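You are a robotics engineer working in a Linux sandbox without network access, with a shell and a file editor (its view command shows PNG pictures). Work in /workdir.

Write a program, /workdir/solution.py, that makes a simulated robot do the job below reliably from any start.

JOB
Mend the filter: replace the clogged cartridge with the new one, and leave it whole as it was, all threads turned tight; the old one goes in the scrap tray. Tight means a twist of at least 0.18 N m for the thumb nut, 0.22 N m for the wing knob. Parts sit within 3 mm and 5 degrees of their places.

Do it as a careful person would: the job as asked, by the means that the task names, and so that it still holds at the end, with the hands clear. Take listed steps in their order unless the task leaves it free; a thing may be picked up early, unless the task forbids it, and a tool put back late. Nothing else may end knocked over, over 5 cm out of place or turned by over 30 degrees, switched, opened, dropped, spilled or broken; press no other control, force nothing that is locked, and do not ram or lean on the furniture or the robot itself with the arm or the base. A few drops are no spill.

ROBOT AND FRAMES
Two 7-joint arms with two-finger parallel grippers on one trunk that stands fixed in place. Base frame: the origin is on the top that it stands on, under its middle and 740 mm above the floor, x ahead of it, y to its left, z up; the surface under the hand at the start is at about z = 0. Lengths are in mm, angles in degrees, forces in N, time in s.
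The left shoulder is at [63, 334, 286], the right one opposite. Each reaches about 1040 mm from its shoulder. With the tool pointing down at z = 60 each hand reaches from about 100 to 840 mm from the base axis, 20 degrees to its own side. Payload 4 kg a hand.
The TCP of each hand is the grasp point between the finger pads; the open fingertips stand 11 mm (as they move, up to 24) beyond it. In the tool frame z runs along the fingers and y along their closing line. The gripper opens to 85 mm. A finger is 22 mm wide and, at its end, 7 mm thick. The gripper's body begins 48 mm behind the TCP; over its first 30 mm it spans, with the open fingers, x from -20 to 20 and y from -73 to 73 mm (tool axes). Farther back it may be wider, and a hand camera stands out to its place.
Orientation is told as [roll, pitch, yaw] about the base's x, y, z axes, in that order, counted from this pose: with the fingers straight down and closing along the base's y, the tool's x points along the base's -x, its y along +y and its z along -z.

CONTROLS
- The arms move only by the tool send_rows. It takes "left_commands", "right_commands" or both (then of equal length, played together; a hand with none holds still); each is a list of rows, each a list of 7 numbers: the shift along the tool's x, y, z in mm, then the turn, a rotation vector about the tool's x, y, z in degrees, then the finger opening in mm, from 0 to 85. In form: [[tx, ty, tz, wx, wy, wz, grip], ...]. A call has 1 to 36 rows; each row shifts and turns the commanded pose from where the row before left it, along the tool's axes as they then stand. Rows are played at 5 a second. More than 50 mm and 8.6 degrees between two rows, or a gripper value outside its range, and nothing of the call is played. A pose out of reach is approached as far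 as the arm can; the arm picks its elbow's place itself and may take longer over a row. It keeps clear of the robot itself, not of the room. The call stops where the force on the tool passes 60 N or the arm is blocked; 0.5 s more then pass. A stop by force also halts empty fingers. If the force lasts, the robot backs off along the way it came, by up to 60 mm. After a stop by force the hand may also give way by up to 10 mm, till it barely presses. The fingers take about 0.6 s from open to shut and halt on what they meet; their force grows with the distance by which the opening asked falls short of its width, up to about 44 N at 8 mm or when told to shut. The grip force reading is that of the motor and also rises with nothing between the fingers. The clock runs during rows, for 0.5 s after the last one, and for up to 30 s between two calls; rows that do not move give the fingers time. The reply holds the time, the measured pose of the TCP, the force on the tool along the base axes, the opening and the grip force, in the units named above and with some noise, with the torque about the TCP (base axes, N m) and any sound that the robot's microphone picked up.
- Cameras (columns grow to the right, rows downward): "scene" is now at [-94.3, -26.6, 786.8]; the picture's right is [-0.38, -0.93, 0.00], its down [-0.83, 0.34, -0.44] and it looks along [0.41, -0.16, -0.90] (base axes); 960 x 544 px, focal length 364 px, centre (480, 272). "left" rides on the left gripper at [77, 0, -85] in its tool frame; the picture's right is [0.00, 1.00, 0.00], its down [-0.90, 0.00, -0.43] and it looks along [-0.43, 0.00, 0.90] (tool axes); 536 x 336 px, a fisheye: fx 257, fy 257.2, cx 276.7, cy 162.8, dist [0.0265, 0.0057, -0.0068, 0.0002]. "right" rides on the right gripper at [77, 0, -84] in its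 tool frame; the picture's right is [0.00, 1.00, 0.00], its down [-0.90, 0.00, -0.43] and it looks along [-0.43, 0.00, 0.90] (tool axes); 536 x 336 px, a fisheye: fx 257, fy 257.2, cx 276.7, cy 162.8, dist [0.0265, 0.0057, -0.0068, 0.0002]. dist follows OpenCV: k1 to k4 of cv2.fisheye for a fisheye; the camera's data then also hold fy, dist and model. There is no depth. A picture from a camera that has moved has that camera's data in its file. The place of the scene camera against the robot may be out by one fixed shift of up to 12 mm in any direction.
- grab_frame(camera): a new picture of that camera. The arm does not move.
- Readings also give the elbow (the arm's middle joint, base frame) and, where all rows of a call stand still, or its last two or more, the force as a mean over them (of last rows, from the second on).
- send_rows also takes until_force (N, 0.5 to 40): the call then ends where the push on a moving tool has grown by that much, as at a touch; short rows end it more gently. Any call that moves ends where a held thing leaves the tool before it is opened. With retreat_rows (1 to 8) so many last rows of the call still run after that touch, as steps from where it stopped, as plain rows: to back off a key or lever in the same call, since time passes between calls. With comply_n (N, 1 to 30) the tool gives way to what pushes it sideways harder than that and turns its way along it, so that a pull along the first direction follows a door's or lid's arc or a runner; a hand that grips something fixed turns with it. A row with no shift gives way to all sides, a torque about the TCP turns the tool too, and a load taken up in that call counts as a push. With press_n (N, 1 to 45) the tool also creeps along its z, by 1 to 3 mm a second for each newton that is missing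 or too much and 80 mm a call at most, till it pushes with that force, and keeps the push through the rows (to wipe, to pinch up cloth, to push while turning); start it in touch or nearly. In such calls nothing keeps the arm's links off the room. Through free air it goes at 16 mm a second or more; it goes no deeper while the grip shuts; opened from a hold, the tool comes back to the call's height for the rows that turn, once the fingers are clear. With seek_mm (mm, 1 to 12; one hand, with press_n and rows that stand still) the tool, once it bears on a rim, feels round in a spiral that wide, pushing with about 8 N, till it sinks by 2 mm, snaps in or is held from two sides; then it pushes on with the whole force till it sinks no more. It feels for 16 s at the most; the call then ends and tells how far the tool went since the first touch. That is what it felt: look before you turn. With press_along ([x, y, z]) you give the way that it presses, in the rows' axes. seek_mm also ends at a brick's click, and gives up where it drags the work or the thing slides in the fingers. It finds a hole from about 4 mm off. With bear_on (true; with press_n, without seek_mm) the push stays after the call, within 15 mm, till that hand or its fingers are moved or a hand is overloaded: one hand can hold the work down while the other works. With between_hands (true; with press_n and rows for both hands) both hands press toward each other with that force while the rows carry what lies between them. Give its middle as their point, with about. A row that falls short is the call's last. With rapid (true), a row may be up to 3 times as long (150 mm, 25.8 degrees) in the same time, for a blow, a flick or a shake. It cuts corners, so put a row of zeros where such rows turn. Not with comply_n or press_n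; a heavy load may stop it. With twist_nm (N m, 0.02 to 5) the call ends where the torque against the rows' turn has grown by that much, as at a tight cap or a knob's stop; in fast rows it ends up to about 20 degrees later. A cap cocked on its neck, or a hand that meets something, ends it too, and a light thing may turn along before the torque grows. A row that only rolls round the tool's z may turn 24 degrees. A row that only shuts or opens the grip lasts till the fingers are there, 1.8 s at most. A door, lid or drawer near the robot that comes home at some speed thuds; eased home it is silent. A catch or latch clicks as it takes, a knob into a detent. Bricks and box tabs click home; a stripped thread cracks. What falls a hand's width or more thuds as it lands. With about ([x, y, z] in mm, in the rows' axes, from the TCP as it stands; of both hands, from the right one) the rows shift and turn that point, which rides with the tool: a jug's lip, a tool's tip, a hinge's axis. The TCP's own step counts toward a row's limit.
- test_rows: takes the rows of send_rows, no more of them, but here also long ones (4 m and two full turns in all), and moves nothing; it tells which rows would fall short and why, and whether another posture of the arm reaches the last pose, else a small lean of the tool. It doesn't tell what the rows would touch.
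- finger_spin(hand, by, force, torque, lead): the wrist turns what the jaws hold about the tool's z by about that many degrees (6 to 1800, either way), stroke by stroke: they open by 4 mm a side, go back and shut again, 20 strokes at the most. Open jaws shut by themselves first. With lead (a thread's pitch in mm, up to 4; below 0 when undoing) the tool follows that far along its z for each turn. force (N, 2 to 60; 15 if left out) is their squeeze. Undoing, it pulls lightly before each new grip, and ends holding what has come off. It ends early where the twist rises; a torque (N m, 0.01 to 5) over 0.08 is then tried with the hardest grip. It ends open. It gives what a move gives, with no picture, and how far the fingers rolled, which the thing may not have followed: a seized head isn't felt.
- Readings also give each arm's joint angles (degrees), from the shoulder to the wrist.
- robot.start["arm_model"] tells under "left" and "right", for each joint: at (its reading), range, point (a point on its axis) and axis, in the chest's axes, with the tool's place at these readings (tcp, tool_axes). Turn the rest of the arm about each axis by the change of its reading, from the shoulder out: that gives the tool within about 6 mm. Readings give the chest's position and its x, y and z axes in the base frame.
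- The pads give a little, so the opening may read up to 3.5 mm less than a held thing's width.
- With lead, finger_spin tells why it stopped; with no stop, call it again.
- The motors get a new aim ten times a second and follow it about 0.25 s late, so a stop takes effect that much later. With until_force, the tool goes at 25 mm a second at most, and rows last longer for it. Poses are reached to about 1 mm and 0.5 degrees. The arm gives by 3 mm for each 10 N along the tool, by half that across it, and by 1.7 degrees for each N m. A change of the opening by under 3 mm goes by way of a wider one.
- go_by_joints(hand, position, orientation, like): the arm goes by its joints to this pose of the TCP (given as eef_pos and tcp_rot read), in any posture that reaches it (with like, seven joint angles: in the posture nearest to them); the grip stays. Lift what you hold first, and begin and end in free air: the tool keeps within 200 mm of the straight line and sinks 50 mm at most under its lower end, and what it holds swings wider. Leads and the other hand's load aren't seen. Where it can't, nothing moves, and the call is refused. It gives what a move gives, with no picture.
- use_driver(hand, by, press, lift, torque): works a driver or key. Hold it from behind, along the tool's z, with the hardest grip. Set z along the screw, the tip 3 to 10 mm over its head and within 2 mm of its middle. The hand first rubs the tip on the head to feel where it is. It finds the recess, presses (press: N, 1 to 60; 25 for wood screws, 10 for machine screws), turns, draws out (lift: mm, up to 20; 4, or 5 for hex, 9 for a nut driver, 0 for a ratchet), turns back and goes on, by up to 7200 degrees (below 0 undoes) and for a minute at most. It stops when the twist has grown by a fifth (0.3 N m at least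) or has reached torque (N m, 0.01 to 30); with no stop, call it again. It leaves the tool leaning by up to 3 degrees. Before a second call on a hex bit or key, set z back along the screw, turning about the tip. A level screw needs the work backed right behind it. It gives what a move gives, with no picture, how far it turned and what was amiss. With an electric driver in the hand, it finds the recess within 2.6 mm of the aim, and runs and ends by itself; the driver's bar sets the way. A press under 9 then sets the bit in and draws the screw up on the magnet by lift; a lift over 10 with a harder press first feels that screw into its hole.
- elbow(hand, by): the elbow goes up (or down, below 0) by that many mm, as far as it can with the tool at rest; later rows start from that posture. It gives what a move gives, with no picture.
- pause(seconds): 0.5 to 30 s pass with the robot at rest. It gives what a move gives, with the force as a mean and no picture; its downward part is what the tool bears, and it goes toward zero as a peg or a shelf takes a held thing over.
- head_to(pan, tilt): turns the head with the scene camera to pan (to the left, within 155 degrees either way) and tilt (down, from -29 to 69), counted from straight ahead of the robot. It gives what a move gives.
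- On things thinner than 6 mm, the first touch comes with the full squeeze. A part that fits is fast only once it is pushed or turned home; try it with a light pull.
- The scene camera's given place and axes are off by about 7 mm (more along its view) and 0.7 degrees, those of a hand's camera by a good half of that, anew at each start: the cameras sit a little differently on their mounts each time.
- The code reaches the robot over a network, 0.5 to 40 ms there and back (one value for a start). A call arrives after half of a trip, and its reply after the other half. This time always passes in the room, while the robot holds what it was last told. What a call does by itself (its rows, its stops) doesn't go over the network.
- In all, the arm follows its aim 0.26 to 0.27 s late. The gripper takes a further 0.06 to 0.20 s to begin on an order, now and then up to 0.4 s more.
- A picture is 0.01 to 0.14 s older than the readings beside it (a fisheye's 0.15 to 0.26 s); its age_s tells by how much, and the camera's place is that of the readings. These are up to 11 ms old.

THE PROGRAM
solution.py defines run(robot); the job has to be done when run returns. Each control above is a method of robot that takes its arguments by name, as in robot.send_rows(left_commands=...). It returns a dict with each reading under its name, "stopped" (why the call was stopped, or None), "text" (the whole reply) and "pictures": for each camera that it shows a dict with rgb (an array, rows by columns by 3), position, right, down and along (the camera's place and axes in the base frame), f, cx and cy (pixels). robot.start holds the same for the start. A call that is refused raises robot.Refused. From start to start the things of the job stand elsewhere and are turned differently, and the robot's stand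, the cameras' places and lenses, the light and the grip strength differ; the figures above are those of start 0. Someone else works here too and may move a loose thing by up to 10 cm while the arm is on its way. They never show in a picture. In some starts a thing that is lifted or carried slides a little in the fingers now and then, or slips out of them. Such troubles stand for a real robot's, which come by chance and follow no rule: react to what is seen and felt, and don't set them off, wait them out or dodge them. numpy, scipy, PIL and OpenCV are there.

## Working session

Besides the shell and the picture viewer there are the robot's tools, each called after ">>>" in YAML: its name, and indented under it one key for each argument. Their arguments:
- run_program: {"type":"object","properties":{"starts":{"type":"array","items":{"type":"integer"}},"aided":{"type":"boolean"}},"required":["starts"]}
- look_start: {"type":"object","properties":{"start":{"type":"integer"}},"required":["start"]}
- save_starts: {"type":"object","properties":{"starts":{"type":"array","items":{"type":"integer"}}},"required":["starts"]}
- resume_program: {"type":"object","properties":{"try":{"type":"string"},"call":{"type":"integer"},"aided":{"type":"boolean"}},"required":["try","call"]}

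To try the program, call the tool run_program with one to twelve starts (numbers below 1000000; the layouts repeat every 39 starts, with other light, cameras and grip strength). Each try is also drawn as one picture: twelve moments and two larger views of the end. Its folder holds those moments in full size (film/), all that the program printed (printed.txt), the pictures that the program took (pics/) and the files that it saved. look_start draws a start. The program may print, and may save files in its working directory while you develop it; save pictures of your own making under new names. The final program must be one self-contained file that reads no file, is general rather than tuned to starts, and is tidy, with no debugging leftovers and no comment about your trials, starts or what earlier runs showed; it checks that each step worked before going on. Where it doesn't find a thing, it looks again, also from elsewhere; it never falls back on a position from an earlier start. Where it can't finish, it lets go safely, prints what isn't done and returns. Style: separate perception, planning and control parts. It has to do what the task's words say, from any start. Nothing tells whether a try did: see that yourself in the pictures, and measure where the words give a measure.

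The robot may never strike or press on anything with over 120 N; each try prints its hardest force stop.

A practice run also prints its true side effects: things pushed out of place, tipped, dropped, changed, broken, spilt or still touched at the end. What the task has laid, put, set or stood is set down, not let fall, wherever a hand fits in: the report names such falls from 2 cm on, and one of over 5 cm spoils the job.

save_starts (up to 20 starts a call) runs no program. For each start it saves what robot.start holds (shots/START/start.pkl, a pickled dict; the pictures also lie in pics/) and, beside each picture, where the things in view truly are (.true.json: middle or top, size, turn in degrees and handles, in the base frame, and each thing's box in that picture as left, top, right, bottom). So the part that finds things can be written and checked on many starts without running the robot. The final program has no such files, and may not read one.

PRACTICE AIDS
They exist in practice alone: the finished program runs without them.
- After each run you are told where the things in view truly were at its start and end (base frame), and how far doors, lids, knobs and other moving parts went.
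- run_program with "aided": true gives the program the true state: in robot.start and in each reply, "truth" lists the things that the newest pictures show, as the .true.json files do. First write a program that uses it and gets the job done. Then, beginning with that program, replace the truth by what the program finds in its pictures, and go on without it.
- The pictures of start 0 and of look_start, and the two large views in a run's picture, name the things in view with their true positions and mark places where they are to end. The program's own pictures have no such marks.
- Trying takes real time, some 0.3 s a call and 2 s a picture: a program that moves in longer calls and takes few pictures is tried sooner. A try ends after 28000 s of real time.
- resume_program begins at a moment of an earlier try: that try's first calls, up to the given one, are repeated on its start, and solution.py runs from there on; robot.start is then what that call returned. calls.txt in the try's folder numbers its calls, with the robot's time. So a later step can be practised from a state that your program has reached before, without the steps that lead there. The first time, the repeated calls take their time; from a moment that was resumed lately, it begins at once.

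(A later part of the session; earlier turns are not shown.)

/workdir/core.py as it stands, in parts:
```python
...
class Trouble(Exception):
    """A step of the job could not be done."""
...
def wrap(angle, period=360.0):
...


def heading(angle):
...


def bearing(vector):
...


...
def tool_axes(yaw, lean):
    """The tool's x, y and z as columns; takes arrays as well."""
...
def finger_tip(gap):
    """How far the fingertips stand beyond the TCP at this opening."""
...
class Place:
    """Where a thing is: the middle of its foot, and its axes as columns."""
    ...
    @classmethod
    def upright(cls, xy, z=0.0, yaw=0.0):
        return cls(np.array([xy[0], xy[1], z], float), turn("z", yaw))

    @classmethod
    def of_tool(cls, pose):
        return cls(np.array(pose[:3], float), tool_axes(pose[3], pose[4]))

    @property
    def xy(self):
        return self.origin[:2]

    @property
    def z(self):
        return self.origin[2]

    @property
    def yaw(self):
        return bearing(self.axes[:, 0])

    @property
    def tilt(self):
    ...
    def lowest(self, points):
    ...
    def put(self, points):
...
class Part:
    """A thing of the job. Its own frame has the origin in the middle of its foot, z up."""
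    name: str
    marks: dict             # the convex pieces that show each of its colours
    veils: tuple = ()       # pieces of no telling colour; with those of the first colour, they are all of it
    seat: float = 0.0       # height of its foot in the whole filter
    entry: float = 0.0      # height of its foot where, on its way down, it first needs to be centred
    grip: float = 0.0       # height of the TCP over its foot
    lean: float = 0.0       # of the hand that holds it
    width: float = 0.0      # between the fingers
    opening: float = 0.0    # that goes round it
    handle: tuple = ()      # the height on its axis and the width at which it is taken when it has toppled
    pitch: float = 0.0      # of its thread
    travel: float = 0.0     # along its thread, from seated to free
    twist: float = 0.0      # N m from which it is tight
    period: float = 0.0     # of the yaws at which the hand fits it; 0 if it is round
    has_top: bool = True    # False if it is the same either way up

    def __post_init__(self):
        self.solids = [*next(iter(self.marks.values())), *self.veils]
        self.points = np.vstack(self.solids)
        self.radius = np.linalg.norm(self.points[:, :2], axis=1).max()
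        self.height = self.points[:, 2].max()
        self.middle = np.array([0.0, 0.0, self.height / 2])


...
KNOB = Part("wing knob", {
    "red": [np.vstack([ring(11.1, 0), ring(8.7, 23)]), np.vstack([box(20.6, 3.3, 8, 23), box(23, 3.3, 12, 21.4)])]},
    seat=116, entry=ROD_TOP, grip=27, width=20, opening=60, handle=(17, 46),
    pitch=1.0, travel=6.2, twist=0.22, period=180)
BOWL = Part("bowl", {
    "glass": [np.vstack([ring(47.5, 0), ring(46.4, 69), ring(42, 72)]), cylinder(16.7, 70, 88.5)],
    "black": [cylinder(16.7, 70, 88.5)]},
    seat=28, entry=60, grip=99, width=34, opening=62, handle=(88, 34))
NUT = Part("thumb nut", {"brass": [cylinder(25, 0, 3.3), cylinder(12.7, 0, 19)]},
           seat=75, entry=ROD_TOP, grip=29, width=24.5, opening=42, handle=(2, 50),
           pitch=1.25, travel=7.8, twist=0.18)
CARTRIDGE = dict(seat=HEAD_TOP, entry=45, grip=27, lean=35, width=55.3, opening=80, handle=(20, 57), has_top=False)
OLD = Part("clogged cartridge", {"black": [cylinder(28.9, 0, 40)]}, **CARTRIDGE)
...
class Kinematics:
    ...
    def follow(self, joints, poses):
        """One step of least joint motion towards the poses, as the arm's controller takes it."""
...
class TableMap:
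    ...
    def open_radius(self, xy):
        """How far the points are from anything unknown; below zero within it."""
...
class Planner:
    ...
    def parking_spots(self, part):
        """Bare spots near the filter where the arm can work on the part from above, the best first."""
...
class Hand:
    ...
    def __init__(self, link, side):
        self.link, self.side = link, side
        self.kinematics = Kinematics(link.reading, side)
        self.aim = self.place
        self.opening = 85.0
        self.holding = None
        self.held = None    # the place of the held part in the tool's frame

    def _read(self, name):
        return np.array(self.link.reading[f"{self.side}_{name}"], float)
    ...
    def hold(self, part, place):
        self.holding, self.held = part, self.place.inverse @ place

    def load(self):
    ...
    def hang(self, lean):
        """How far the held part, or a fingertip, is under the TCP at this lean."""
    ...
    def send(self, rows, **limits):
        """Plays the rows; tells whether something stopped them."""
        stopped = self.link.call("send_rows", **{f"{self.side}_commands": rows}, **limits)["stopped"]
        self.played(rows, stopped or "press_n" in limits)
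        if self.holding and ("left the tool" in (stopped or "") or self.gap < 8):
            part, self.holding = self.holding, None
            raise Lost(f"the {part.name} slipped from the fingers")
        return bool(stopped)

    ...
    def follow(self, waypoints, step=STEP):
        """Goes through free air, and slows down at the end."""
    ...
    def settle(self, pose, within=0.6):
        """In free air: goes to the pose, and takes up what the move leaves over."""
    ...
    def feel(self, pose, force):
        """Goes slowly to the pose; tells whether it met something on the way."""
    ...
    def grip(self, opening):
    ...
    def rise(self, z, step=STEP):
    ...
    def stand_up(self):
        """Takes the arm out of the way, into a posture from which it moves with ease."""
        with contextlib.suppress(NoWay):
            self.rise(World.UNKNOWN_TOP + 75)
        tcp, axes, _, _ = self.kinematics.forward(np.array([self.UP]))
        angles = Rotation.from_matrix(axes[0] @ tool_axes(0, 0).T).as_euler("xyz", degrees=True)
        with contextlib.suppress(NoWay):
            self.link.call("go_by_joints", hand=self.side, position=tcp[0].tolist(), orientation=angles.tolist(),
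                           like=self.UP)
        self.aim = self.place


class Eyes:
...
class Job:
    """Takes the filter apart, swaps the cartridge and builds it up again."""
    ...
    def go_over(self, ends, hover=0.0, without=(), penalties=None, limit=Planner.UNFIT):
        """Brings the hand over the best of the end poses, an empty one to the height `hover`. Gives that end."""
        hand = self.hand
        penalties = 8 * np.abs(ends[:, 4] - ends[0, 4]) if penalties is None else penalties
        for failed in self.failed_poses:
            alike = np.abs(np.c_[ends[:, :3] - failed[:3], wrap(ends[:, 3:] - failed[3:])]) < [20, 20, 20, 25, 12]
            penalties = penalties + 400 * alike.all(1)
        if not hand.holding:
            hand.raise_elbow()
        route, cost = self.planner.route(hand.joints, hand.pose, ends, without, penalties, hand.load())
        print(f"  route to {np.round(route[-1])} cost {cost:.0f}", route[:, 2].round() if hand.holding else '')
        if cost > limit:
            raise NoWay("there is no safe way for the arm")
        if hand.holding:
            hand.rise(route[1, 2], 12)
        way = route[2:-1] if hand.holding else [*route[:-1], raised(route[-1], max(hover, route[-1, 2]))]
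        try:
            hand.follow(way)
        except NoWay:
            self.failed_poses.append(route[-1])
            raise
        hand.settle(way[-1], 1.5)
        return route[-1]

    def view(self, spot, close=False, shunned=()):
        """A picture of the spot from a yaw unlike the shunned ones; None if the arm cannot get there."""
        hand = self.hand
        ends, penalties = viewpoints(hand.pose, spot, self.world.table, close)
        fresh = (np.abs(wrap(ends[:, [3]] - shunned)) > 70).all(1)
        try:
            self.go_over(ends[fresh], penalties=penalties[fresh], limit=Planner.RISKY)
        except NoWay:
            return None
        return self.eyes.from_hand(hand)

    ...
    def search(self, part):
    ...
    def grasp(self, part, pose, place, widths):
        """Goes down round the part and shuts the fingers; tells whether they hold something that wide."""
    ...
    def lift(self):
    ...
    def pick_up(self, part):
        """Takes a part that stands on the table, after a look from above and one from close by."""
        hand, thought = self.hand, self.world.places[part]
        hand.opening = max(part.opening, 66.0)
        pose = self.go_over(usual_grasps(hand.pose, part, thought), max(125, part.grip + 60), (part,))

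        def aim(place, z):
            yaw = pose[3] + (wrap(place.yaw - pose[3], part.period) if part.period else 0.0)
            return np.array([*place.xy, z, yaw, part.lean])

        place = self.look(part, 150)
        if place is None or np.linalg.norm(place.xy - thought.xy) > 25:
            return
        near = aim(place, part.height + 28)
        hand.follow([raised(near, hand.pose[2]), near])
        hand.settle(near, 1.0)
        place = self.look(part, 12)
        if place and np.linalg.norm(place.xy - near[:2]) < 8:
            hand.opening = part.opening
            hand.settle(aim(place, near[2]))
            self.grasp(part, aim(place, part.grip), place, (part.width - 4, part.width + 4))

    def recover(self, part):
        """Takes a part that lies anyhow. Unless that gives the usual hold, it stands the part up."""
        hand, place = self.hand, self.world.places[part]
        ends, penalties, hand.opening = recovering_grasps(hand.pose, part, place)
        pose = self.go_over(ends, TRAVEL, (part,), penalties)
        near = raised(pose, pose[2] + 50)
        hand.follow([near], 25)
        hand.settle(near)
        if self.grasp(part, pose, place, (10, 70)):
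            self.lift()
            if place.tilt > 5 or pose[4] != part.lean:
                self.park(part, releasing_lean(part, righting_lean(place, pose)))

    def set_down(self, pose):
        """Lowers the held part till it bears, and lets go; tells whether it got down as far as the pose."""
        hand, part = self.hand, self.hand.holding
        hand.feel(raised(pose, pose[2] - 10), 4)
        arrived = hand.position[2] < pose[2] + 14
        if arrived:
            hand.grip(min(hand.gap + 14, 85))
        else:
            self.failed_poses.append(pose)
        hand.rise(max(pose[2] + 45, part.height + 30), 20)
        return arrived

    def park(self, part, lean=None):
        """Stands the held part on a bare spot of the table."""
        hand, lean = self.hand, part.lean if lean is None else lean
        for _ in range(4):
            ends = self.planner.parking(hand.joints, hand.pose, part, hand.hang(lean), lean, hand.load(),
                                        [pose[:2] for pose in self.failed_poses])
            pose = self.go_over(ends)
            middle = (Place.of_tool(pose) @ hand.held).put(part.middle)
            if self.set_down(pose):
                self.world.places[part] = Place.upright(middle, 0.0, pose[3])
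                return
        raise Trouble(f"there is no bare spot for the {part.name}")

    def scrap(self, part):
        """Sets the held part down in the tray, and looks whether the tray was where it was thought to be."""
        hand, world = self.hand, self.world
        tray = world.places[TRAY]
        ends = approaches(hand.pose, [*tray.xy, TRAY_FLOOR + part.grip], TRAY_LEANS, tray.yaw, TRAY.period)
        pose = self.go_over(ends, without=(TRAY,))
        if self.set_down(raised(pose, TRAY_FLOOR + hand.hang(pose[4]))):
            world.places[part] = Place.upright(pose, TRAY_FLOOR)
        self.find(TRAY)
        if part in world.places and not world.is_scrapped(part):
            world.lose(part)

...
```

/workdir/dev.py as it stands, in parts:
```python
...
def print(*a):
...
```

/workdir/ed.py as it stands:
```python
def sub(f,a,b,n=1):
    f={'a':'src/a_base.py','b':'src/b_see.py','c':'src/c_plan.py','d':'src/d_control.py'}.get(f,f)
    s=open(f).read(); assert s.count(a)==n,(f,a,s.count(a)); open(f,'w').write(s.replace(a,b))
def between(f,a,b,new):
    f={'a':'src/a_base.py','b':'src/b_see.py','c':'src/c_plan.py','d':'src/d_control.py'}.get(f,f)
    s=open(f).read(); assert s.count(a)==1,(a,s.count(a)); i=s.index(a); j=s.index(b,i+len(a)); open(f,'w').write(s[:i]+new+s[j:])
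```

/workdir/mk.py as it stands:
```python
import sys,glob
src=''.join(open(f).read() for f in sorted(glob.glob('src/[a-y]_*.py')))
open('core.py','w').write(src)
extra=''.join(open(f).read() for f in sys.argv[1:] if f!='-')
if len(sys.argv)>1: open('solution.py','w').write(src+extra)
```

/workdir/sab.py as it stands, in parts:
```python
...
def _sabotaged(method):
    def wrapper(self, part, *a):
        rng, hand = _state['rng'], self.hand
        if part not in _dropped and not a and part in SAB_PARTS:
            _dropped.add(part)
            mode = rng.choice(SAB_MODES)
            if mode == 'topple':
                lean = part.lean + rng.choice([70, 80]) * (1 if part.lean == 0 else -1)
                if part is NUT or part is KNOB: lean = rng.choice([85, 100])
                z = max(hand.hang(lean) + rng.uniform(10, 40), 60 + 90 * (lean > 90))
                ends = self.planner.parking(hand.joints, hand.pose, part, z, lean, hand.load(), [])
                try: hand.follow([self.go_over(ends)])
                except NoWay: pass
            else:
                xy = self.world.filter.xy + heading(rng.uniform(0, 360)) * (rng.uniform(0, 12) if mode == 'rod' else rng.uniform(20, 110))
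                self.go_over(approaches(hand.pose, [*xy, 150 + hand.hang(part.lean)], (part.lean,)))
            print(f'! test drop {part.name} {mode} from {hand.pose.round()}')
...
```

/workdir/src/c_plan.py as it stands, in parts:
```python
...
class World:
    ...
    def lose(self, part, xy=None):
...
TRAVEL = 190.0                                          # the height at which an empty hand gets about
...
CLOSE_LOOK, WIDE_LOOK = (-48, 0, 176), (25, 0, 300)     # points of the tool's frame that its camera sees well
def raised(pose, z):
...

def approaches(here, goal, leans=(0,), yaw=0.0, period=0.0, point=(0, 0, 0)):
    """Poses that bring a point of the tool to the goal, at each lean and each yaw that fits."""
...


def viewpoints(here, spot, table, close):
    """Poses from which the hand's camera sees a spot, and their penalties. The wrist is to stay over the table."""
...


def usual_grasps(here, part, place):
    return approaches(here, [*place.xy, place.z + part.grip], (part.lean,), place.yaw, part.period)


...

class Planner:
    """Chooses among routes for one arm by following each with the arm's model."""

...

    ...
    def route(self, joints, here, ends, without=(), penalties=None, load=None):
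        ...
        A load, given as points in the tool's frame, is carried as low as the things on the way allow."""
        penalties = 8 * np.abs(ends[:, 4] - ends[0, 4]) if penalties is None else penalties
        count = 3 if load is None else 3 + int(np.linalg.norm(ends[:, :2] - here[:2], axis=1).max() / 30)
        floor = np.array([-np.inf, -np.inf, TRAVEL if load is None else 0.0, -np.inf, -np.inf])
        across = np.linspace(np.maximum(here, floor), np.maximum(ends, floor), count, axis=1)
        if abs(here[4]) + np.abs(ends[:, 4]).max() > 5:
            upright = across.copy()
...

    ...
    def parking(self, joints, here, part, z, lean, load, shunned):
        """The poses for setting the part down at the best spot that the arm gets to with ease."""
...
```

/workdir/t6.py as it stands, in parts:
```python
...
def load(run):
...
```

View /workdir/pics/m.png

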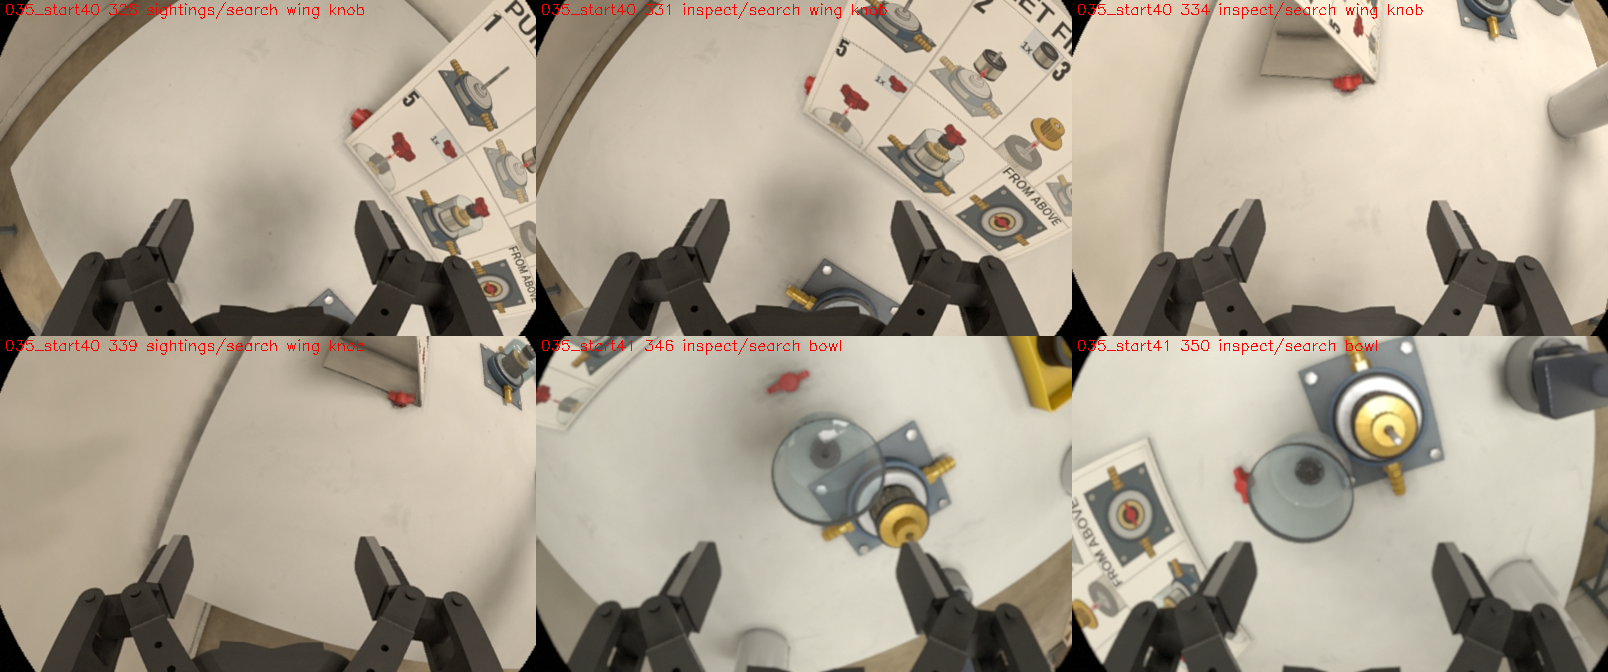

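View /workdir/pics/tm.png

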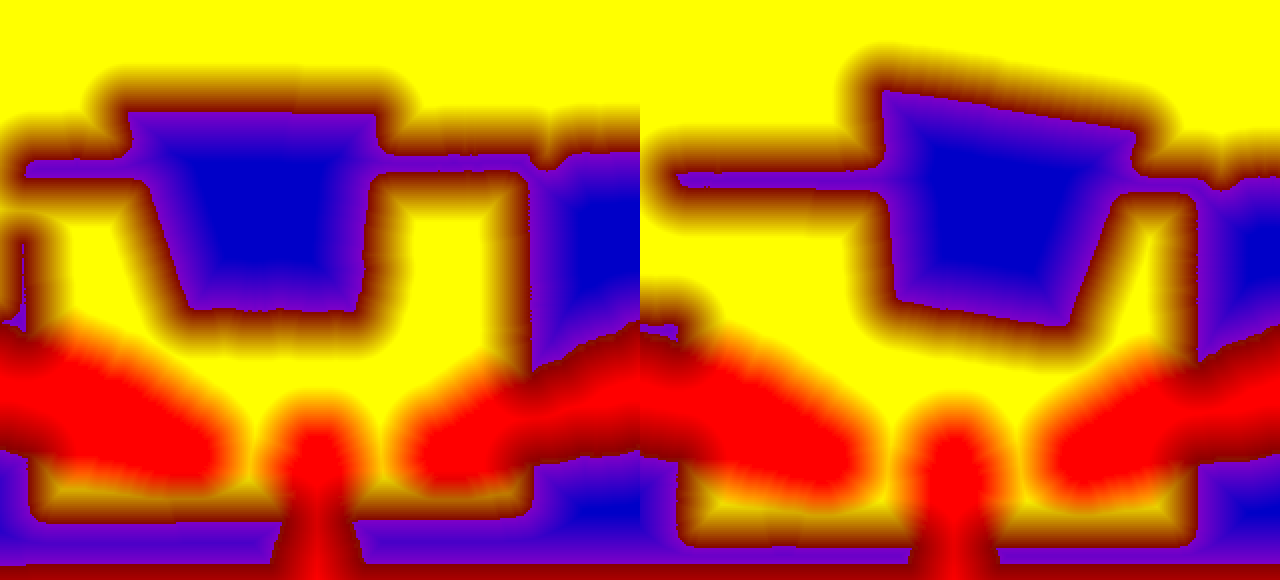

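```bash
cd /workdir; cp -r src src_v3; python3 - <<'E'
from ed import *
# parts: how they lie, and the rim hold of the bowl
sub('a','''    handle: tuple = ()      # the height on its axis and the width at which it is taken when it has toppled
''','''    handle: tuple = ()      # where it is taken when it has toppled: height, distance from its axis, and width
    rim: tuple = ()         # the same, if it stands upside down and the handle is out of reach
    lying: float = 90.0     # the tilt at which it rests on its side
''')
sub('a','handle=(17, 46),','handle=(17, 0, 46),')
sub('a','handle=(88, 34))','handle=(88, 0, 34), rim=(10, 46, 3))')
sub('a','handle=(2, 50),','handle=(2, 0, 50), lying=125,')
sub('a','handle=(20, 57), has_top=False)','handle=(20, 0, 57),\n                 has_top=False)')

between('c','def approaches(','class Planner:','''def approaches(goal, leans=(0,), yaw=0.0, period=0.0, point=(0, 0, 0)):
    """Poses that bring a point of the tool to the goal, at each lean and each yaw that fits."""
    yaws, leans = (grid.ravel() for grid in np.meshgrid(yaw + np.arange(0, 360, period or 15.0), leans))
    return np.c_[goal - tool_axes(yaws, leans) @ np.array(point, float), yaws, leans]


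def viewpoints(spot, table, close):
    """Poses from which the hand's camera sees a spot, and their penalties. The wrist is to stay over the table."""
    poses = approaches([*spot, 20], (0, 20, 35, 50), point=WIDE_LOOK)
    penalties = 8 * np.abs(poses[:, 4] - 35)
    if close:
        near = approaches([*spot, 30], (0, 25, 45), point=CLOSE_LOOK)
        poses, penalties = np.vstack([near, poses]), np.r_[6 * near[:, 4], 400 + penalties]
    wrists = (poses[:, :3] - 200 * tool_axes(poses[:, 3], poses[:, 4])[..., 2])[:, :2]
    return poses, penalties + 2000 * ((table.open_radius(wrists) < 0) | (wrists[:, 0] < 0))


def usual_grasps(part, place):
    return approaches([*place.xy, place.z + part.grip], (part.lean,), place.yaw, part.period)


def righting_lean(part, place, poses):
    """The lean at which a part, taken at these poses, comes upright. One that is upside down goes onto its side."""
    axis = place.axes[:, 2]
    by = np.degrees(np.arctan2(-heading(poses[..., 3]) @ axis[:2], axis[2]))
    return poses[..., 4] + wrap(by - 30) + 30 - part.lying * place.is_upturned


def releasing_lean(part, righting):
    """As near to the righting lean as the table lets the hand come."""
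    return np.clip(righting, -30, 65 if part.grip < 50 else 80)


def recovering_grasps(part, place):
    """Grasps for a part that lies anyhow, each one's penalty, and the width that they hold.
    The fingers close across the part's axis, so that a change of lean stands it up."""
    toppled = place.tilt > 50
    height, aside, width = (place.is_upturned and part.rim or part.handle) if toppled else (part.grip, 0, part.width)
    tip = finger_tip(width)
    yaw = place.yaw + 90 * toppled if part.period and abs(place.tilt - 90) > 60 else bearing(place.axes[:, 2])
    period = 180.0 if part.period or abs(place.tilt - 90) < 80 else 0.0
    poses = np.vstack([approaches(place.put([0, 0, height]), (-40, -30, -15, 0, 15, 35, 45, 60), yaw, period,
                                  (0, side, (tip - 9) * toppled)) for side in {aside, -aside}])
    lean, ground = np.radians(poses[:, 4]), max(place.lowest(part.points), 0.0)
    poses[:, 2] = np.maximum(poses[:, 2], ground + 1.5 + tip * np.cos(lean) + 11 * np.abs(np.sin(lean)))
    righting = righting_lean(part, place, poses)
    if not toppled:
        return poses, 15 * np.abs(righting - part.lean), width
    left_over = np.abs(righting - releasing_lean(part, righting))
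    too_wide = (2 * part.radius > 85) * np.maximum(np.abs(righting) - 95, 0)
    return poses, 0.5 * np.abs(righting) + 8 * np.maximum(left_over - 15, 0) + 200 * too_wide, width


''')
sub('a','''    @property
    def tool_pose(self):''','''    @property
    def is_upturned(self):
        return self.tilt > 150

    @property
    def tool_pose(self):''')
sub('c','''        penalties = 8 * np.abs(ends[:, 4] - ends[0, 4]) if penalties is None else penalties
        count = 3 if''','''        penalties = 8 * np.abs(ends[:, 4] - ends[0, 4]) if penalties is None else penalties
        turns = (ends[:, 3] - here[3]) % 360 - [[0], [360]]
        ways, rows = np.nonzero(np.abs(turns) < 340)
        ends, penalties = np.c_[ends[rows, :3], here[3] + turns[ways, rows], ends[rows, 4]], penalties[rows]
        count = 3 if''')
sub('c','approaches(here, ','approaches(',2)
sub('c','usual_grasps(here, ','usual_grasps(',2)
sub('d','approaches(hand.pose, ','approaches(',4)
sub('d','usual_grasps(hand.pose, ','usual_grasps(',2)
sub('d','viewpoints(hand.pose, ','viewpoints(')
sub('sab.py','approaches(hand.pose, ','approaches(')
sub('d','''        route, cost = self.planner.route(hand.joints, hand.pose, ends, without, penalties, hand.load())
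''','''        route, cost = self.planner.route(hand.joints, hand.pose, ends, without, penalties, hand.load())
        if cost > Planner.RISKY and not hand.holding and hand.stand_up():
            route, cost = self.planner.route(hand.joints, hand.pose, ends, without, penalties)
''')
sub('d','''        """Takes the arm out of the way, into a posture from which it moves with ease."""
''','''        """Takes the arm out of the way, into a posture from which it moves with ease. Tells whether it moved."""
        if np.abs(self.joints - self.UP).max() < 5:
            return False
''')
sub('d','''                           like=self.UP)
        self.aim = self.place
''','''                           like=self.UP)
        self.aim = self.place
        return True
''')
sub('d','''        if self.holding and ("left the tool" in (stopped or "") or self.gap < 8):''','''        if self.holding and ("left the tool" in (stopped or "") or self.gap < self.held_gap - 10):''')
sub('d','''        self.held = None    # the place of the held part in the tool's frame
''','''        self.held = None        # the place of the held part in the tool's frame
        self.held_gap = 0.0
''')
sub('d','''        self.holding, self.held = part, self.place.inverse @ place
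''','''        self.holding, self.held, self.held_gap = part, self.place.inverse @ place, min(self.gap, 18.0)
''')
between('d','    def recover(self, part):','    def scrap(self','''    def recover(self, part):
        """Takes a part that lies anyhow. Unless that gives the usual hold, it turns the part and sets it down."""
        hand, place = self.hand, self.world.places[part]
        ends, penalties, width = recovering_grasps(part, place)
        hand.opening = part.opening if place.tilt < 50 else min(width + 26, 85)
        pose = self.go_over(ends, TRAVEL, (part,), penalties)
        near = raised(pose, pose[2] + 50)
        hand.follow([near], 25)
        hand.settle(near)
        if self.grasp(part, pose, place, (min(width - 5, 10), 70)):
            self.lift()
            if place.tilt > 5 or pose[4] != part.lean:
                self.park(part, releasing_lean(part, righting_lean(part, place, pose)))

    def set_down(self, pose):
        """Lowers the held part till it bears, and lets go; tells whether it got down as far as the pose."""
        hand, part = self.hand, self.hand.holding
        hand.feel(raised(pose, pose[2] - 10), 4)
        arrived = hand.position[2] < pose[2] + 14
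        if arrived:
            hand.grip(np.clip(hand.gap + 14, 33, 85))
            if part.rim and pose[4] > 30:
                hand.follow([hand.pose + [*(35 * heading(pose[3])), 5, 0, 0]], 12)
        else:
            self.failed_poses.append(pose)
        hand.rise(max(pose[2] + 45, part.height + 30), 20)
        return arrived

    def park(self, part, lean=None):
        """Sets the held part down on a bare spot of the table. If it does not stand there, it has to be looked at."""
        hand, lean = self.hand, part.lean if lean is None else lean
        for _ in range(4):
            ends = self.planner.parking(hand.joints, hand.pose, part, hand.hang(lean), lean, hand.load(),
                                        [pose[:2] for pose in self.failed_poses])
            pose = self.go_over(ends)
            place = Place.of_tool(pose) @ hand.held
            if self.set_down(pose):
                self.world.places[part] = Place.upright(place.put(part.middle), 0.0, pose[3])
                if place.tilt > 50:
                    self.world.lose(part)
                return
        raise Trouble(f"there is no bare spot for the {part.name}")

''')
E
grep -n "here" src/c_plan.py | head -30; python3 mk.py dev.py; python3 -c "import core"; cat t14.py t6.py | head -60
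```

```text
44:        """Whether a loose part can lie there: on the table, or higher up on the filter."""
83:        tops = [np.where(aside < radii + 22, top, 25.0) for aside, top in self._asides(points)]
204:    def route(self, joints, here, ends, without=(), penalties=None, load=None):
209:        turns = (ends[:, 3] - here[3]) % 360 - [[0], [360]]
211:        ends, penalties = np.c_[ends[rows, :3], here[3] + turns[ways, rows], ends[rows, 4]], penalties[rows]
212:        count = 3 if load is None else 3 + int(np.linalg.norm(ends[:, :2] - here[:2], axis=1).max() / 30)
214:        across = np.linspace(np.maximum(here, floor), np.maximum(ends, floor), count, axis=1)
215:        if abs(here[4]) + np.abs(ends[:, 4]).max() > 5:
226:        return np.vstack([here, routes[costs.argmin()]]), costs.min()
228:    def stroke_end(self, joints, here, way):
230:        ends = here[3] + way * np.arange(0, 1.2 * self.STROKE, 15.0)
231:        routes = np.array([[here] + [[*here[:3], end - way * back, 0] for back in (0, self.STROKE, self.STROKE / 2)]
236:        """Bare spots near the filter where the arm can work on the part from above, the best first."""
251:    def parking(self, joints, here, part, z, lean, load, shunned):
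257:                tried.append((self.route(joints, here, ends, load=load)[1], ends))
263:    def job_cost(self, joints, here):
266:        route, total = self.route(joints, here, usual_grasps(NUT, places[NUT]), (FILTER,))
267:        joints, here = self.joints_after(joints, route), route[-1]
268:        total = 4 * total + self.route(joints, here, usual_grasps(OLD, places[OLD]), (FILTER,))[1]
272:                total += self.route(joints, here, ends, (part, FILTER))[1]
from t6 import *
import time
P_={p.name:p for p in (KNOB,BOWL,NUT,OLD,NEW,TRAY)}
def tname(n): return {'bowl':'filter bowl'}.get(n,n)
if __name__=='__main__':
  ims=[]
  for name in sys.argv[1:]:
    part=P_[name]
    for run in sorted(glob.glob('runs/028_*')):
        out=[]
        for e in load(run):
            if e['held']!=name or e['camera']=='scene': continue
            T=tool_place(e); pose=T.tool_pose; P=picture(e)
            guess=Place.upright(pose,pose[2]-part.grip,pose[3])
            pl,sc=Finder(part,[P]).refine(guess,Finder.IN_HAND)
            t=e['truth'][tname(name)]; R=turn('z',pose[3])
            err=(pl.put(part.middle)-t['centre'])@R
            tilt=np.degrees(np.arcsin((pl.axes[:,2]@R)[0]))
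            out.append(f"{e['where'][:3]}{e['n']}:{err[0]:+.1f},{err[1]:+.1f},{err[2]:+.1f} t{tilt:+.0f}/{t['tilt']:.0f} s{sc:.2f}")
            if run[-1] in '2' and len(ims)<10: ims.append(draw(P,[(s,pl) for s in part.marks.values()],pl.put(part.middle),half=100,k=2))
        print(name[:5],run[-1],' | '.join(out))
  save(ims,cols=5)
from t_util import *
import glob,sys
def load(run):
    return pickle.load(open(f'{run}/log.pkl','rb'))
def tool_place(e):
    r=e['reading']; h=e['camera']
    return Place(np.array(r[h+'_eef_pos']), turn('xyz',r[h+'_tcp_rot'])@tool_axes(0,0))
def picture(e,mount=None):
    r=e['reading']; h=e['camera']; v=View(e['pic'],e['mount'] if mount is None else mount)
    hid=v.behind(stand_balls())|v.covered(finger_solids(r[h+'_finger_gap']),tool_place(e),2)|v.beyond_lens()
    return Picture(v,hid)
if __name__=='__main__':
  for run in sorted(glob.glob('runs/026_*')):
    L=[e for e in load(run) if e['camera']!='scene']
    Ps=[picture(e) for e in L]; T=L[-1]['truth']
    c=np.array(T['wing knob']['centre'][:2]); yaw=T['wing knob']['yaw']
    pl,ky,m,q=calibrate(Ps,Place.upright(c+3,0,yaw))
    out=[]
    for P in Ps:
        o=Outline(P,KNOB.solids,'red',P.hidden,lambda v:Place.upright(v,116,v[2])); v=fit([o],[*pl.xy,ky],100,(3,2))
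        above=P.hidden|P.view.covered([*FILTER_SOLIDS[1:],cylinder(46,0,110)],pl,4)
        o2=Outline(P,[box(*PLATE[:2],0,PLATE[2])],'slate',above,lambda v:Place.upright(v,0,v[2])); w=fit([o2],[*pl.xy,pl.yaw],100,(3,2))
        R=turn('z',tool_place(L[Ps.index(P)]).tool_pose[3])[:2,:2]
        out.append(np.r_[(v[:2]-c)@R,(w[:2]-c)@R].round(1))
    print(run[5:],(pl.xy-c).round(2),m.round(1),*out)
    if run.endswith('t2'):
        save([draw(P,[([box(*PLATE[:2],0,PLATE[2])],pl),(KNOB.solids,Place.upright(pl.xy,116,ky))],[*c,70],half=125,k=2) for P in Ps],cols=3)
```

```bash
cd /workdir; python3 - <<'E'
from ed import *
sub('d','self.gap < self.held_gap - 10','self.gap < self.held_gap / 2 - 2')
sub('d','min(self.gap, 18.0)','self.gap')
between('c','    def parking(self','    def job_cost','''    def parking(self, joints, here, part, middle, z, lean, load, shunned):
        """The poses that bring a held part's middle over the best spot that the arm gets to with ease."""
        tried, taken = [], list(shunned)
        for spot in self.parking_spots(part):
            if all(np.linalg.norm(spot - other) > 70 for other in taken):
                ends = approaches([*spot, 0], (lean,), point=middle)
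                ends[:, 2] = z
                tried.append((self.route(joints, here, ends, load=load)[1], ends))
                taken.append(spot)
                if tried[-1][0] < 250 or len(tried) == 8:
                    break
        return min(tried, key=lambda pair: pair[0])[1]

''')
sub('d','''            ends = self.planner.parking(hand.joints, hand.pose, part, hand.hang(lean), lean, hand.load(),
                                        [pose[:2] for pose in self.failed_poses])
''','''            ends = self.planner.parking(hand.joints, hand.pose, part, hand.held.put(part.middle), hand.hang(lean),
                                        lean, hand.load(), [pose[:2] for pose in self.failed_poses])
''')
sub('sab.py','hand.pose, part, z, lean,','hand.pose, part, hand.held.put(part.middle), z, lean,')
E
echo "RESUME = ('035_start41', 7, 10)" > res.py; python3 mk.py dev.py res.py
```

```text
(no output)
```

>>> resume_program:
  try: "035_start41"
  call: 346
  aided: true

```text
start 41: the program ran to its end; ended at 952 s after 75 calls; force stops 0; side effects: filter nut on the floor; picture: runs/036_start41/film.png
truly, at the start (base frame, mm): new cartridge middle [299.0, -164.0, 20.0], turned -22.0 degrees; filter bowl middle [215.0, 0.0, 72.0], turned -90.0 degrees; thumb nut middle [215.0, 0.0, 84.0], turned -90.0 degrees; wing knob middle [215.0, 0.0, 128.0], turned -90.0 degrees; clogged cartridge middle [215.0, 0.0, 55.0], turned -90.0 degrees; scrap tray top [270.0, -320.0, 4.0], turned -90.0 degrees; leaflet middle [631.0, 102.0, 133.0], turned -99.0 degrees; scrap tray middle [270.0, -320.0, 20.0], turned -90.0 degrees
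truly, at the end (base frame, mm): new cartridge middle [215.0, -1.0, 55.0], turned -29.0 degrees; filter bowl middle [215.0, 1.0, 72.0], turned -120.0 degrees; wing knob middle [215.0, 0.0, 128.0], turned -78.0 degrees; clogged cartridge middle [273.0, -321.0, 24.0], turned -30.0 degrees; scrap tray top [270.0, -320.0, 4.0], turned -90.0 degrees
real time 289 calls 402 clock 951.7 slips 0 seeks 1
```

```bash
cd /workdir; cut -c1-180 runs/036_start41/debug.txt | head -30
```

```text
fit the bowl (766 s)
    [state7 saved after call 327]
    [call 328 t=767.8] MOVED thumb nut: [215.0, 0.0, 84.0] -> [-538.0, -265.0, -730.0] tilt 180 yaw -90.0 [265.5   0.4 291.6]
  route to [ 351.  161.   99. -180.    0.] cost 10 
  hand: bowl [(([349.3, 160.3]), 0.84), (([349.4, 160.3]), 0.83)]
  hand: bowl [(([348.9, 160.5]), 0.84), (([348.9, 160.5]), 0.83)]
  route to [ 216.   -0.  127. -225.    0.] cost 14 [ 99. 144. 144. 144. 154. 213. 249. 249. 249. 249. 127.]
    [call 344 t=787.0] in hand filter bowl: off [-0.3 -0.4 -0.2] tilt 0 tcp z 143.6 gap 33.0
  bowl stops -0.3 over its place
turn the wing knob tight (799 s)
    [state8 saved after call 350]
  route to [ 364.   26.   27. -210.    0.] cost 10 
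  hand: wing knob [(([364.2,  25.2]), 0.73), (([364.2,  25.2]), 0.73)]
  hand: wing knob [(([364.5,  24.9]), 0.81), (([364.5,  24.9]), 0.81)]
  route to [ 215.    0.  149. -225.    0.] cost 10 [ 27.  71. 142. 142. 163. 163. 176. 176. 176. 149.]
    [call 364 t=815.0] in hand wing knob: off [-1.3  0.5 -0.9] tilt 0 tcp z 71.0 gap 20.0
  wing knob stops 7.7 over its place
    [call 369 send_rows] stopped=stopped in row 4 (left hand): it sank and bears again, or is held from two sides; the commanded pose is now the measured one heard=None []
  wing knob stops -0.5 over its place
  left 5.95 z 148.9 F [-4.7  1.3  2.5] T [-0.  0.  0.] gap 19.8 False
  left 5.45 z 147.9 F [-7.   0.4  2.4] T [ 0.1  0.  -0. ] gap 19.8 False
  left 4.95 z 147.4 F [-5.7  1.1  0.9] T [-0.  0.  0.] gap 20.0 False
  left 4.45 z 147.4 F [-8.   0.9  1.4] T [0.1 0.  0.1] gap 20.1 False
  left 3.95 z 146.8 F [-3.4  2.6  4.3] T [0.1 0.  0. ] gap 20.3 False
  left 3.45 z 146.6 F [-7.5  1.5  2.9] T [0.1 0.1 0. ] gap 20.1 False
  left 2.95 z 145.3 F [-4.   0.6  0.4] T [-0.1  0.   0. ] gap 20.0 False
  left 2.45 z 145.3 F [-6.3  1.4 -0.3] T [-0.1  0.   0. ] gap 20.0 False
  left 1.95 z 144.9 F [-5.1  1.   4.3] T [0.1 0.  0. ] gap 20.2 False
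  left 1.45 z 143.8 F [-7.5  3.   2.4] T [-0.1  0.1  0. ] gap 19.8 False
  left 0.95 z 143.2 F [-4.8 -0.2  0.8] T [-0.1 -0.   0. ] gap 20.1 False
```

```bash
cd /workdir; cat > flip.py <<'E'

# test: stand each part upside down when it is first parked
_flipped = set(); _park = Job.park
def _flip_park(self, part, lean=None):
    if lean is not None or part in _flipped or part not in FLIP_PARTS: return _park(self, part, lean)
    _flipped.add(part); hand, world = self.hand, self.world
    lay = 80 if part is BOWL else 88
    z = max(hand.hang(lay), 50.0)
    ends = self.planner.parking(hand.joints, hand.pose, part, hand.held.put(part.middle), z, lay, hand.load(), [])
    hand.follow([self.go_over(ends)], 15); hand.grip(60); hand.follow([hand.pose + [*(35 * heading(hand.pose[3])), 5, 0, 0]], 12); hand.rise(TRAVEL)
    world.lose(part, hand.position[:2]); self.search(part); place = world.places[part]
    print(f'! laid {part.name} tilt {place.tilt:.0f}')
    if 60 < place.tilt < 150:
        height, aside, width = part.rim or part.handle; tip = finger_tip(width)
        ends = np.vstack([approaches(place.put([0, 0, height]), (55,), bearing(-place.axes[:, 2]), 360, (0, s, tip - 9)) for s in (aside, -aside)])
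        ends[:, 2] = np.maximum(ends[:, 2], 1.5 + tip * np.cos(np.radians(55)) + 9)
        hand.opening = width + 26
        pose = self.go_over(ends, TRAVEL, (part,))
        near = pose + [*(30 * heading(pose[3])), 20 * (part is not BOWL), 0, 0]
        hand.follow([raised(near, hand.pose[2]), near], 25); hand.settle(near)
        if self.grasp(part, pose, place, (-2, 70)):
            print(f'! flip hold {part.name} gap {hand.gap}')
            self.lift(); _park(self, part, max(-40, 55 - (180 - place.tilt)))
    if part in world.places: world.lose(part)
    print(f'! flipped {part.name}')
Job.park = _flip_park
_steps2 = Job.steps
Job.steps = lambda self: _steps2(self)[:4]
FLIP_PARTS = (KNOB, BOWL, NUT)
E
python3 mk.py dev.py flip.py
```

```text
(no output)
```

>>> run_program:
  starts: [41,45,47,49,50,52]
  aided: true

```text
start 41: the program ran to its end; ended at 958 s after 372 calls; force stops 0; side effects: none; picture: runs/037_start41/film.png
truly, at the start (base frame, mm): new cartridge middle [299.0, -164.0, 20.0], turned -22.0 degrees; filter bowl middle [215.0, 0.0, 72.0], turned -90.0 degrees; thumb nut middle [215.0, 0.0, 84.0], turned -90.0 degrees; wing knob middle [215.0, 0.0, 128.0], turned -90.0 degrees; clogged cartridge middle [215.0, 0.0, 55.0], turned -90.0 degrees; scrap tray top [270.0, -320.0, 4.0], turned -90.0 degrees; leaflet middle [631.0, 102.0, 133.0], turned -99.0 degrees; scrap tray middle [270.0, -320.0, 20.0], turned -90.0 degrees
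truly, at the end (base frame, mm): new cartridge middle [302.0, -162.0, 20.0], turned -20.0 degrees; filter bowl middle [352.0, 162.0, 44.0], turned -115.0 degrees; thumb nut middle [129.0, -313.0, 10.0], turned 37.0 degrees; wing knob middle [363.0, 29.0, 12.0], turned -166.0 degrees; clogged cartridge middle [215.0, 0.0, 55.0], turned -90.0 degrees; scrap tray top [270.0, -320.0, 4.0], turned -90.0 degrees; scrap tray middle [270.0, -320.0, 20.0], turned -90.0 degrees
! laid wing knob tilt 91
! flip hold wing knob gap 46.1
! flipped wing knob
! laid bowl tilt 91
! flip hold bowl gap 3.7
! flipped bowl
! laid thumb nut tilt 177
! flipped thumb nut
real time 1338 calls 372 clock 958.3 slips 1 seeks 0

start 45: the program ran to its end; ended at 618 s after 233 calls; force stops 1, the hardest at 62 N; side effects: none; picture: runs/037_start45/film.png
truly, at the start (base frame, mm): new cartridge middle [659.0, 60.0, 20.0], turned -165.0 degrees; filter bowl middle [600.0, -85.0, 72.0], turned 0.0 degrees; thumb nut middle [600.0, -85.0, 84.0], turned 0.0 degrees; wing knob middle [600.0, -85.0, 128.0], turned 0.0 degrees; clogged cartridge middle [600.0, -85.0, 55.0], turned 0.0 degrees; scrap tray top [920.0, -30.0, 4.0], turned 0.0 degrees; leaflet middle [544.0, 310.0, 133.0], turned -16.0 degrees
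truly, at the end (base frame, mm): new cartridge middle [659.0, 60.0, 20.0], turned -165.0 degrees; filter bowl middle [630.0, -254.0, 44.0], turned 78.0 degrees; thumb nut middle [538.0, 49.0, 10.0], turned -62.0 degrees; wing knob middle [441.0, -28.0, 12.0], turned -137.0 degrees; clogged cartridge middle [600.0, -85.0, 55.0], turned 0.0 degrees; scrap tray top [920.0, -30.0, 4.0], turned 0.0 degrees; leaflet middle [544.0, 310.0, 133.0], turned -16.0 degrees; scrap tray middle [920.0, -30.0, 20.0], turned 0.0 degrees
! laid wing knob tilt 92
! laid bowl tilt 91
! laid thumb nut tilt 2
! flipped thumb nut
real time 886 calls 233 clock 618.3 slips 0 seeks 0

start 47: the program ran to its end; ended at 725 s after 265 calls; force stops 0; side effects: none; picture: runs/037_start47/film.png
truly, at the start (base frame, mm): new cartridge middle [35.0, -210.0, 20.0], turned -168.0 degrees; filter bowl middle [215.0, 0.0, 72.0], turned -90.0 degrees; thumb nut middle [215.0, 0.0, 84.0], turned -90.0 degrees; wing knob middle [215.0, 0.0, 128.0], turned -90.0 degrees; clogged cartridge middle [215.0, 0.0, 55.0], turned -90.0 degrees; scrap tray top [280.0, -228.0, 4.0], turned 98.0 degrees; leaflet middle [588.0, -34.0, 133.0], turned -85.0 degrees; scrap tray middle [280.0, -228.0, 20.0], turned 98.0 degrees
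truly, at the end (base frame, mm): new cartridge middle [35.0, -210.0, 20.0], turned -168.0 degrees; filter bowl middle [67.0, 157.0, 44.0], turned -74.0 degrees; thumb nut middle [422.0, -357.0, 10.0], turned -23.0 degrees; wing knob middle [355.0, -51.0, 12.0], turned 179.0 degrees; clogged cartridge middle [215.0, 0.0, 55.0], turned -90.0 degrees; scrap tray top [280.0, -228.0, 4.0], turned 98.0 degrees; scrap tray middle [280.0, -228.0, 20.0], turned 98.0 degrees; leaflet middle [588.0, -34.0, 133.0], turned -85.0 degrees
! laid bowl tilt 91
! laid thumb nut tilt 175
! flipped thumb nut
real time 1036 calls 265 clock 725.0 slips 2 seeks 0

start 49: the program ran to its end; ended at 754 s after 290 calls; force stops 0; side effects: none; picture: runs/037_start49/film.png
truly, at the start (base frame, mm): new cartridge middle [167.0, -74.0, 20.0], turned -125.0 degrees; filter bowl middle [215.0, 100.0, 72.0], turned -90.0 degrees; thumb nut middle [215.0, 100.0, 84.0], turned -90.0 degrees; wing knob middle [215.0, 100.0, 128.0], turned -90.0 degrees; clogged cartridge middle [215.0, 100.0, 55.0], turned -90.0 degrees; scrap tray top [270.0, -220.0, 4.0], turned -90.0 degrees; scrap tray middle [270.0, -220.0, 20.0], turned -90.0 degrees; leaflet middle [626.0, -6.0, 133.0], turned -89.0 degrees
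truly, at the end (base frame, mm): new cartridge middle [167.0, -74.0, 20.0], turned -125.0 degrees; filter bowl middle [382.0, 13.0, 44.0], turned -39.0 degrees; thumb nut middle [332.0, 219.0, 10.0], turned 38.0 degrees; wing knob middle [365.0, 128.0, 12.0], turned -15.0 degrees; clogged cartridge middle [215.0, 100.0, 55.0], turned -90.0 degrees; scrap tray top [270.0, -220.0, 4.0], turned -90.0 degrees; leaflet middle [626.0, -6.0, 133.0], turned -89.0 degrees
! laid wing knob tilt 92
! flip hold wing knob gap 46.3
! flipped wing knob
! laid bowl tilt 91
! flip hold bowl gap 3.9
! flipped bowl
! laid thumb nut tilt 3
! flipped thumb nut
real time 1033 calls 290 clock 753.7 slips 0 seeks 0

start 50: the program ran to its end; ended at 645 s after 230 calls; force stops 0; side effects: none; picture: runs/037_start50/film.png
truly, at the start (base frame, mm): new cartridge middle [384.0, 38.0, 20.0], turned 104.0 degrees; filter bowl middle [215.0, 50.0, 72.0], turned -90.0 degrees; thumb nut middle [215.0, 50.0, 84.0], turned -90.0 degrees; wing knob middle [215.0, 50.0, 128.0], turned -90.0 degrees; clogged cartridge middle [215.0, 50.0, 55.0], turned -90.0 degrees; scrap tray top [227.0, -198.0, 4.0], turned -77.0 degrees; leaflet middle [581.0, 72.0, 133.0], turned -91.0 degrees; scrap tray middle [227.0, -198.0, 20.0], turned -77.0 degrees
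truly, at the end (base frame, mm): new cartridge middle [392.0, 41.0, 20.0], turned 103.0 degrees; filter bowl middle [147.0, 228.0, 44.0], turned -155.0 degrees; thumb nut middle [374.0, -176.0, 10.0], turned 49.0 degrees; wing knob middle [264.0, 233.0, 12.0], turned 16.0 degrees; clogged cartridge middle [215.0, 50.0, 55.0], turned -90.0 degrees; scrap tray top [227.0, -198.0, 4.0], turned -77.0 degrees; scrap tray middle [227.0, -198.0, 20.0], turned -77.0 degrees; leaflet middle [581.0, 72.0, 133.0], turned -91.0 degrees
! laid wing knob tilt 89
! laid bowl tilt 91
! laid thumb nut tilt 2
! flipped thumb nut
real time 927 calls 230 clock 645.0 slips 0 seeks 0

start 52: the program ran to its end; ended at 850 s after 328 calls; force stops 0; side effects: none; picture: runs/037_start52/film.png
truly, at the start (base frame, mm): new cartridge middle [285.0, -148.0, 20.0], turned -102.0 degrees; filter bowl middle [215.0, 0.0, 72.0], turned -90.0 degrees; thumb nut middle [215.0, 0.0, 84.0], turned -90.0 degrees; wing knob middle [215.0, 0.0, 128.0], turned -90.0 degrees; clogged cartridge middle [215.0, 0.0, 55.0], turned -90.0 degrees; scrap tray top [270.0, -320.0, 4.0], turned -90.0 degrees; leaflet middle [638.0, 24.0, 133.0], turned -96.0 degrees; scrap tray middle [270.0, -320.0, 20.0], turned -90.0 degrees
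truly, at the end (base frame, mm): new cartridge middle [285.0, -148.0, 20.0], turned -102.0 degrees; filter bowl middle [385.0, 2.0, 44.0], turned 67.0 degrees; thumb nut middle [82.0, -161.0, 10.0], turned -38.0 degrees; wing knob middle [378.0, 197.0, 12.0], turned -14.0 degrees; clogged cartridge middle [215.0, 0.0, 55.0], turned -90.0 degrees; scrap tray top [270.0, -320.0, 4.0], turned -90.0 degrees; scrap tray middle [270.0, -320.0, 20.0], turned -90.0 degrees
! laid wing knob tilt 87
! laid bowl tilt 91
! flip hold bowl gap 3.7
! flipped bowl
! laid thumb nut tilt 125
! flip hold thumb nut gap 45.0
! flipped thumb nut
real time 1211 calls 328 clock 849.8 slips 0 seeks 0
```

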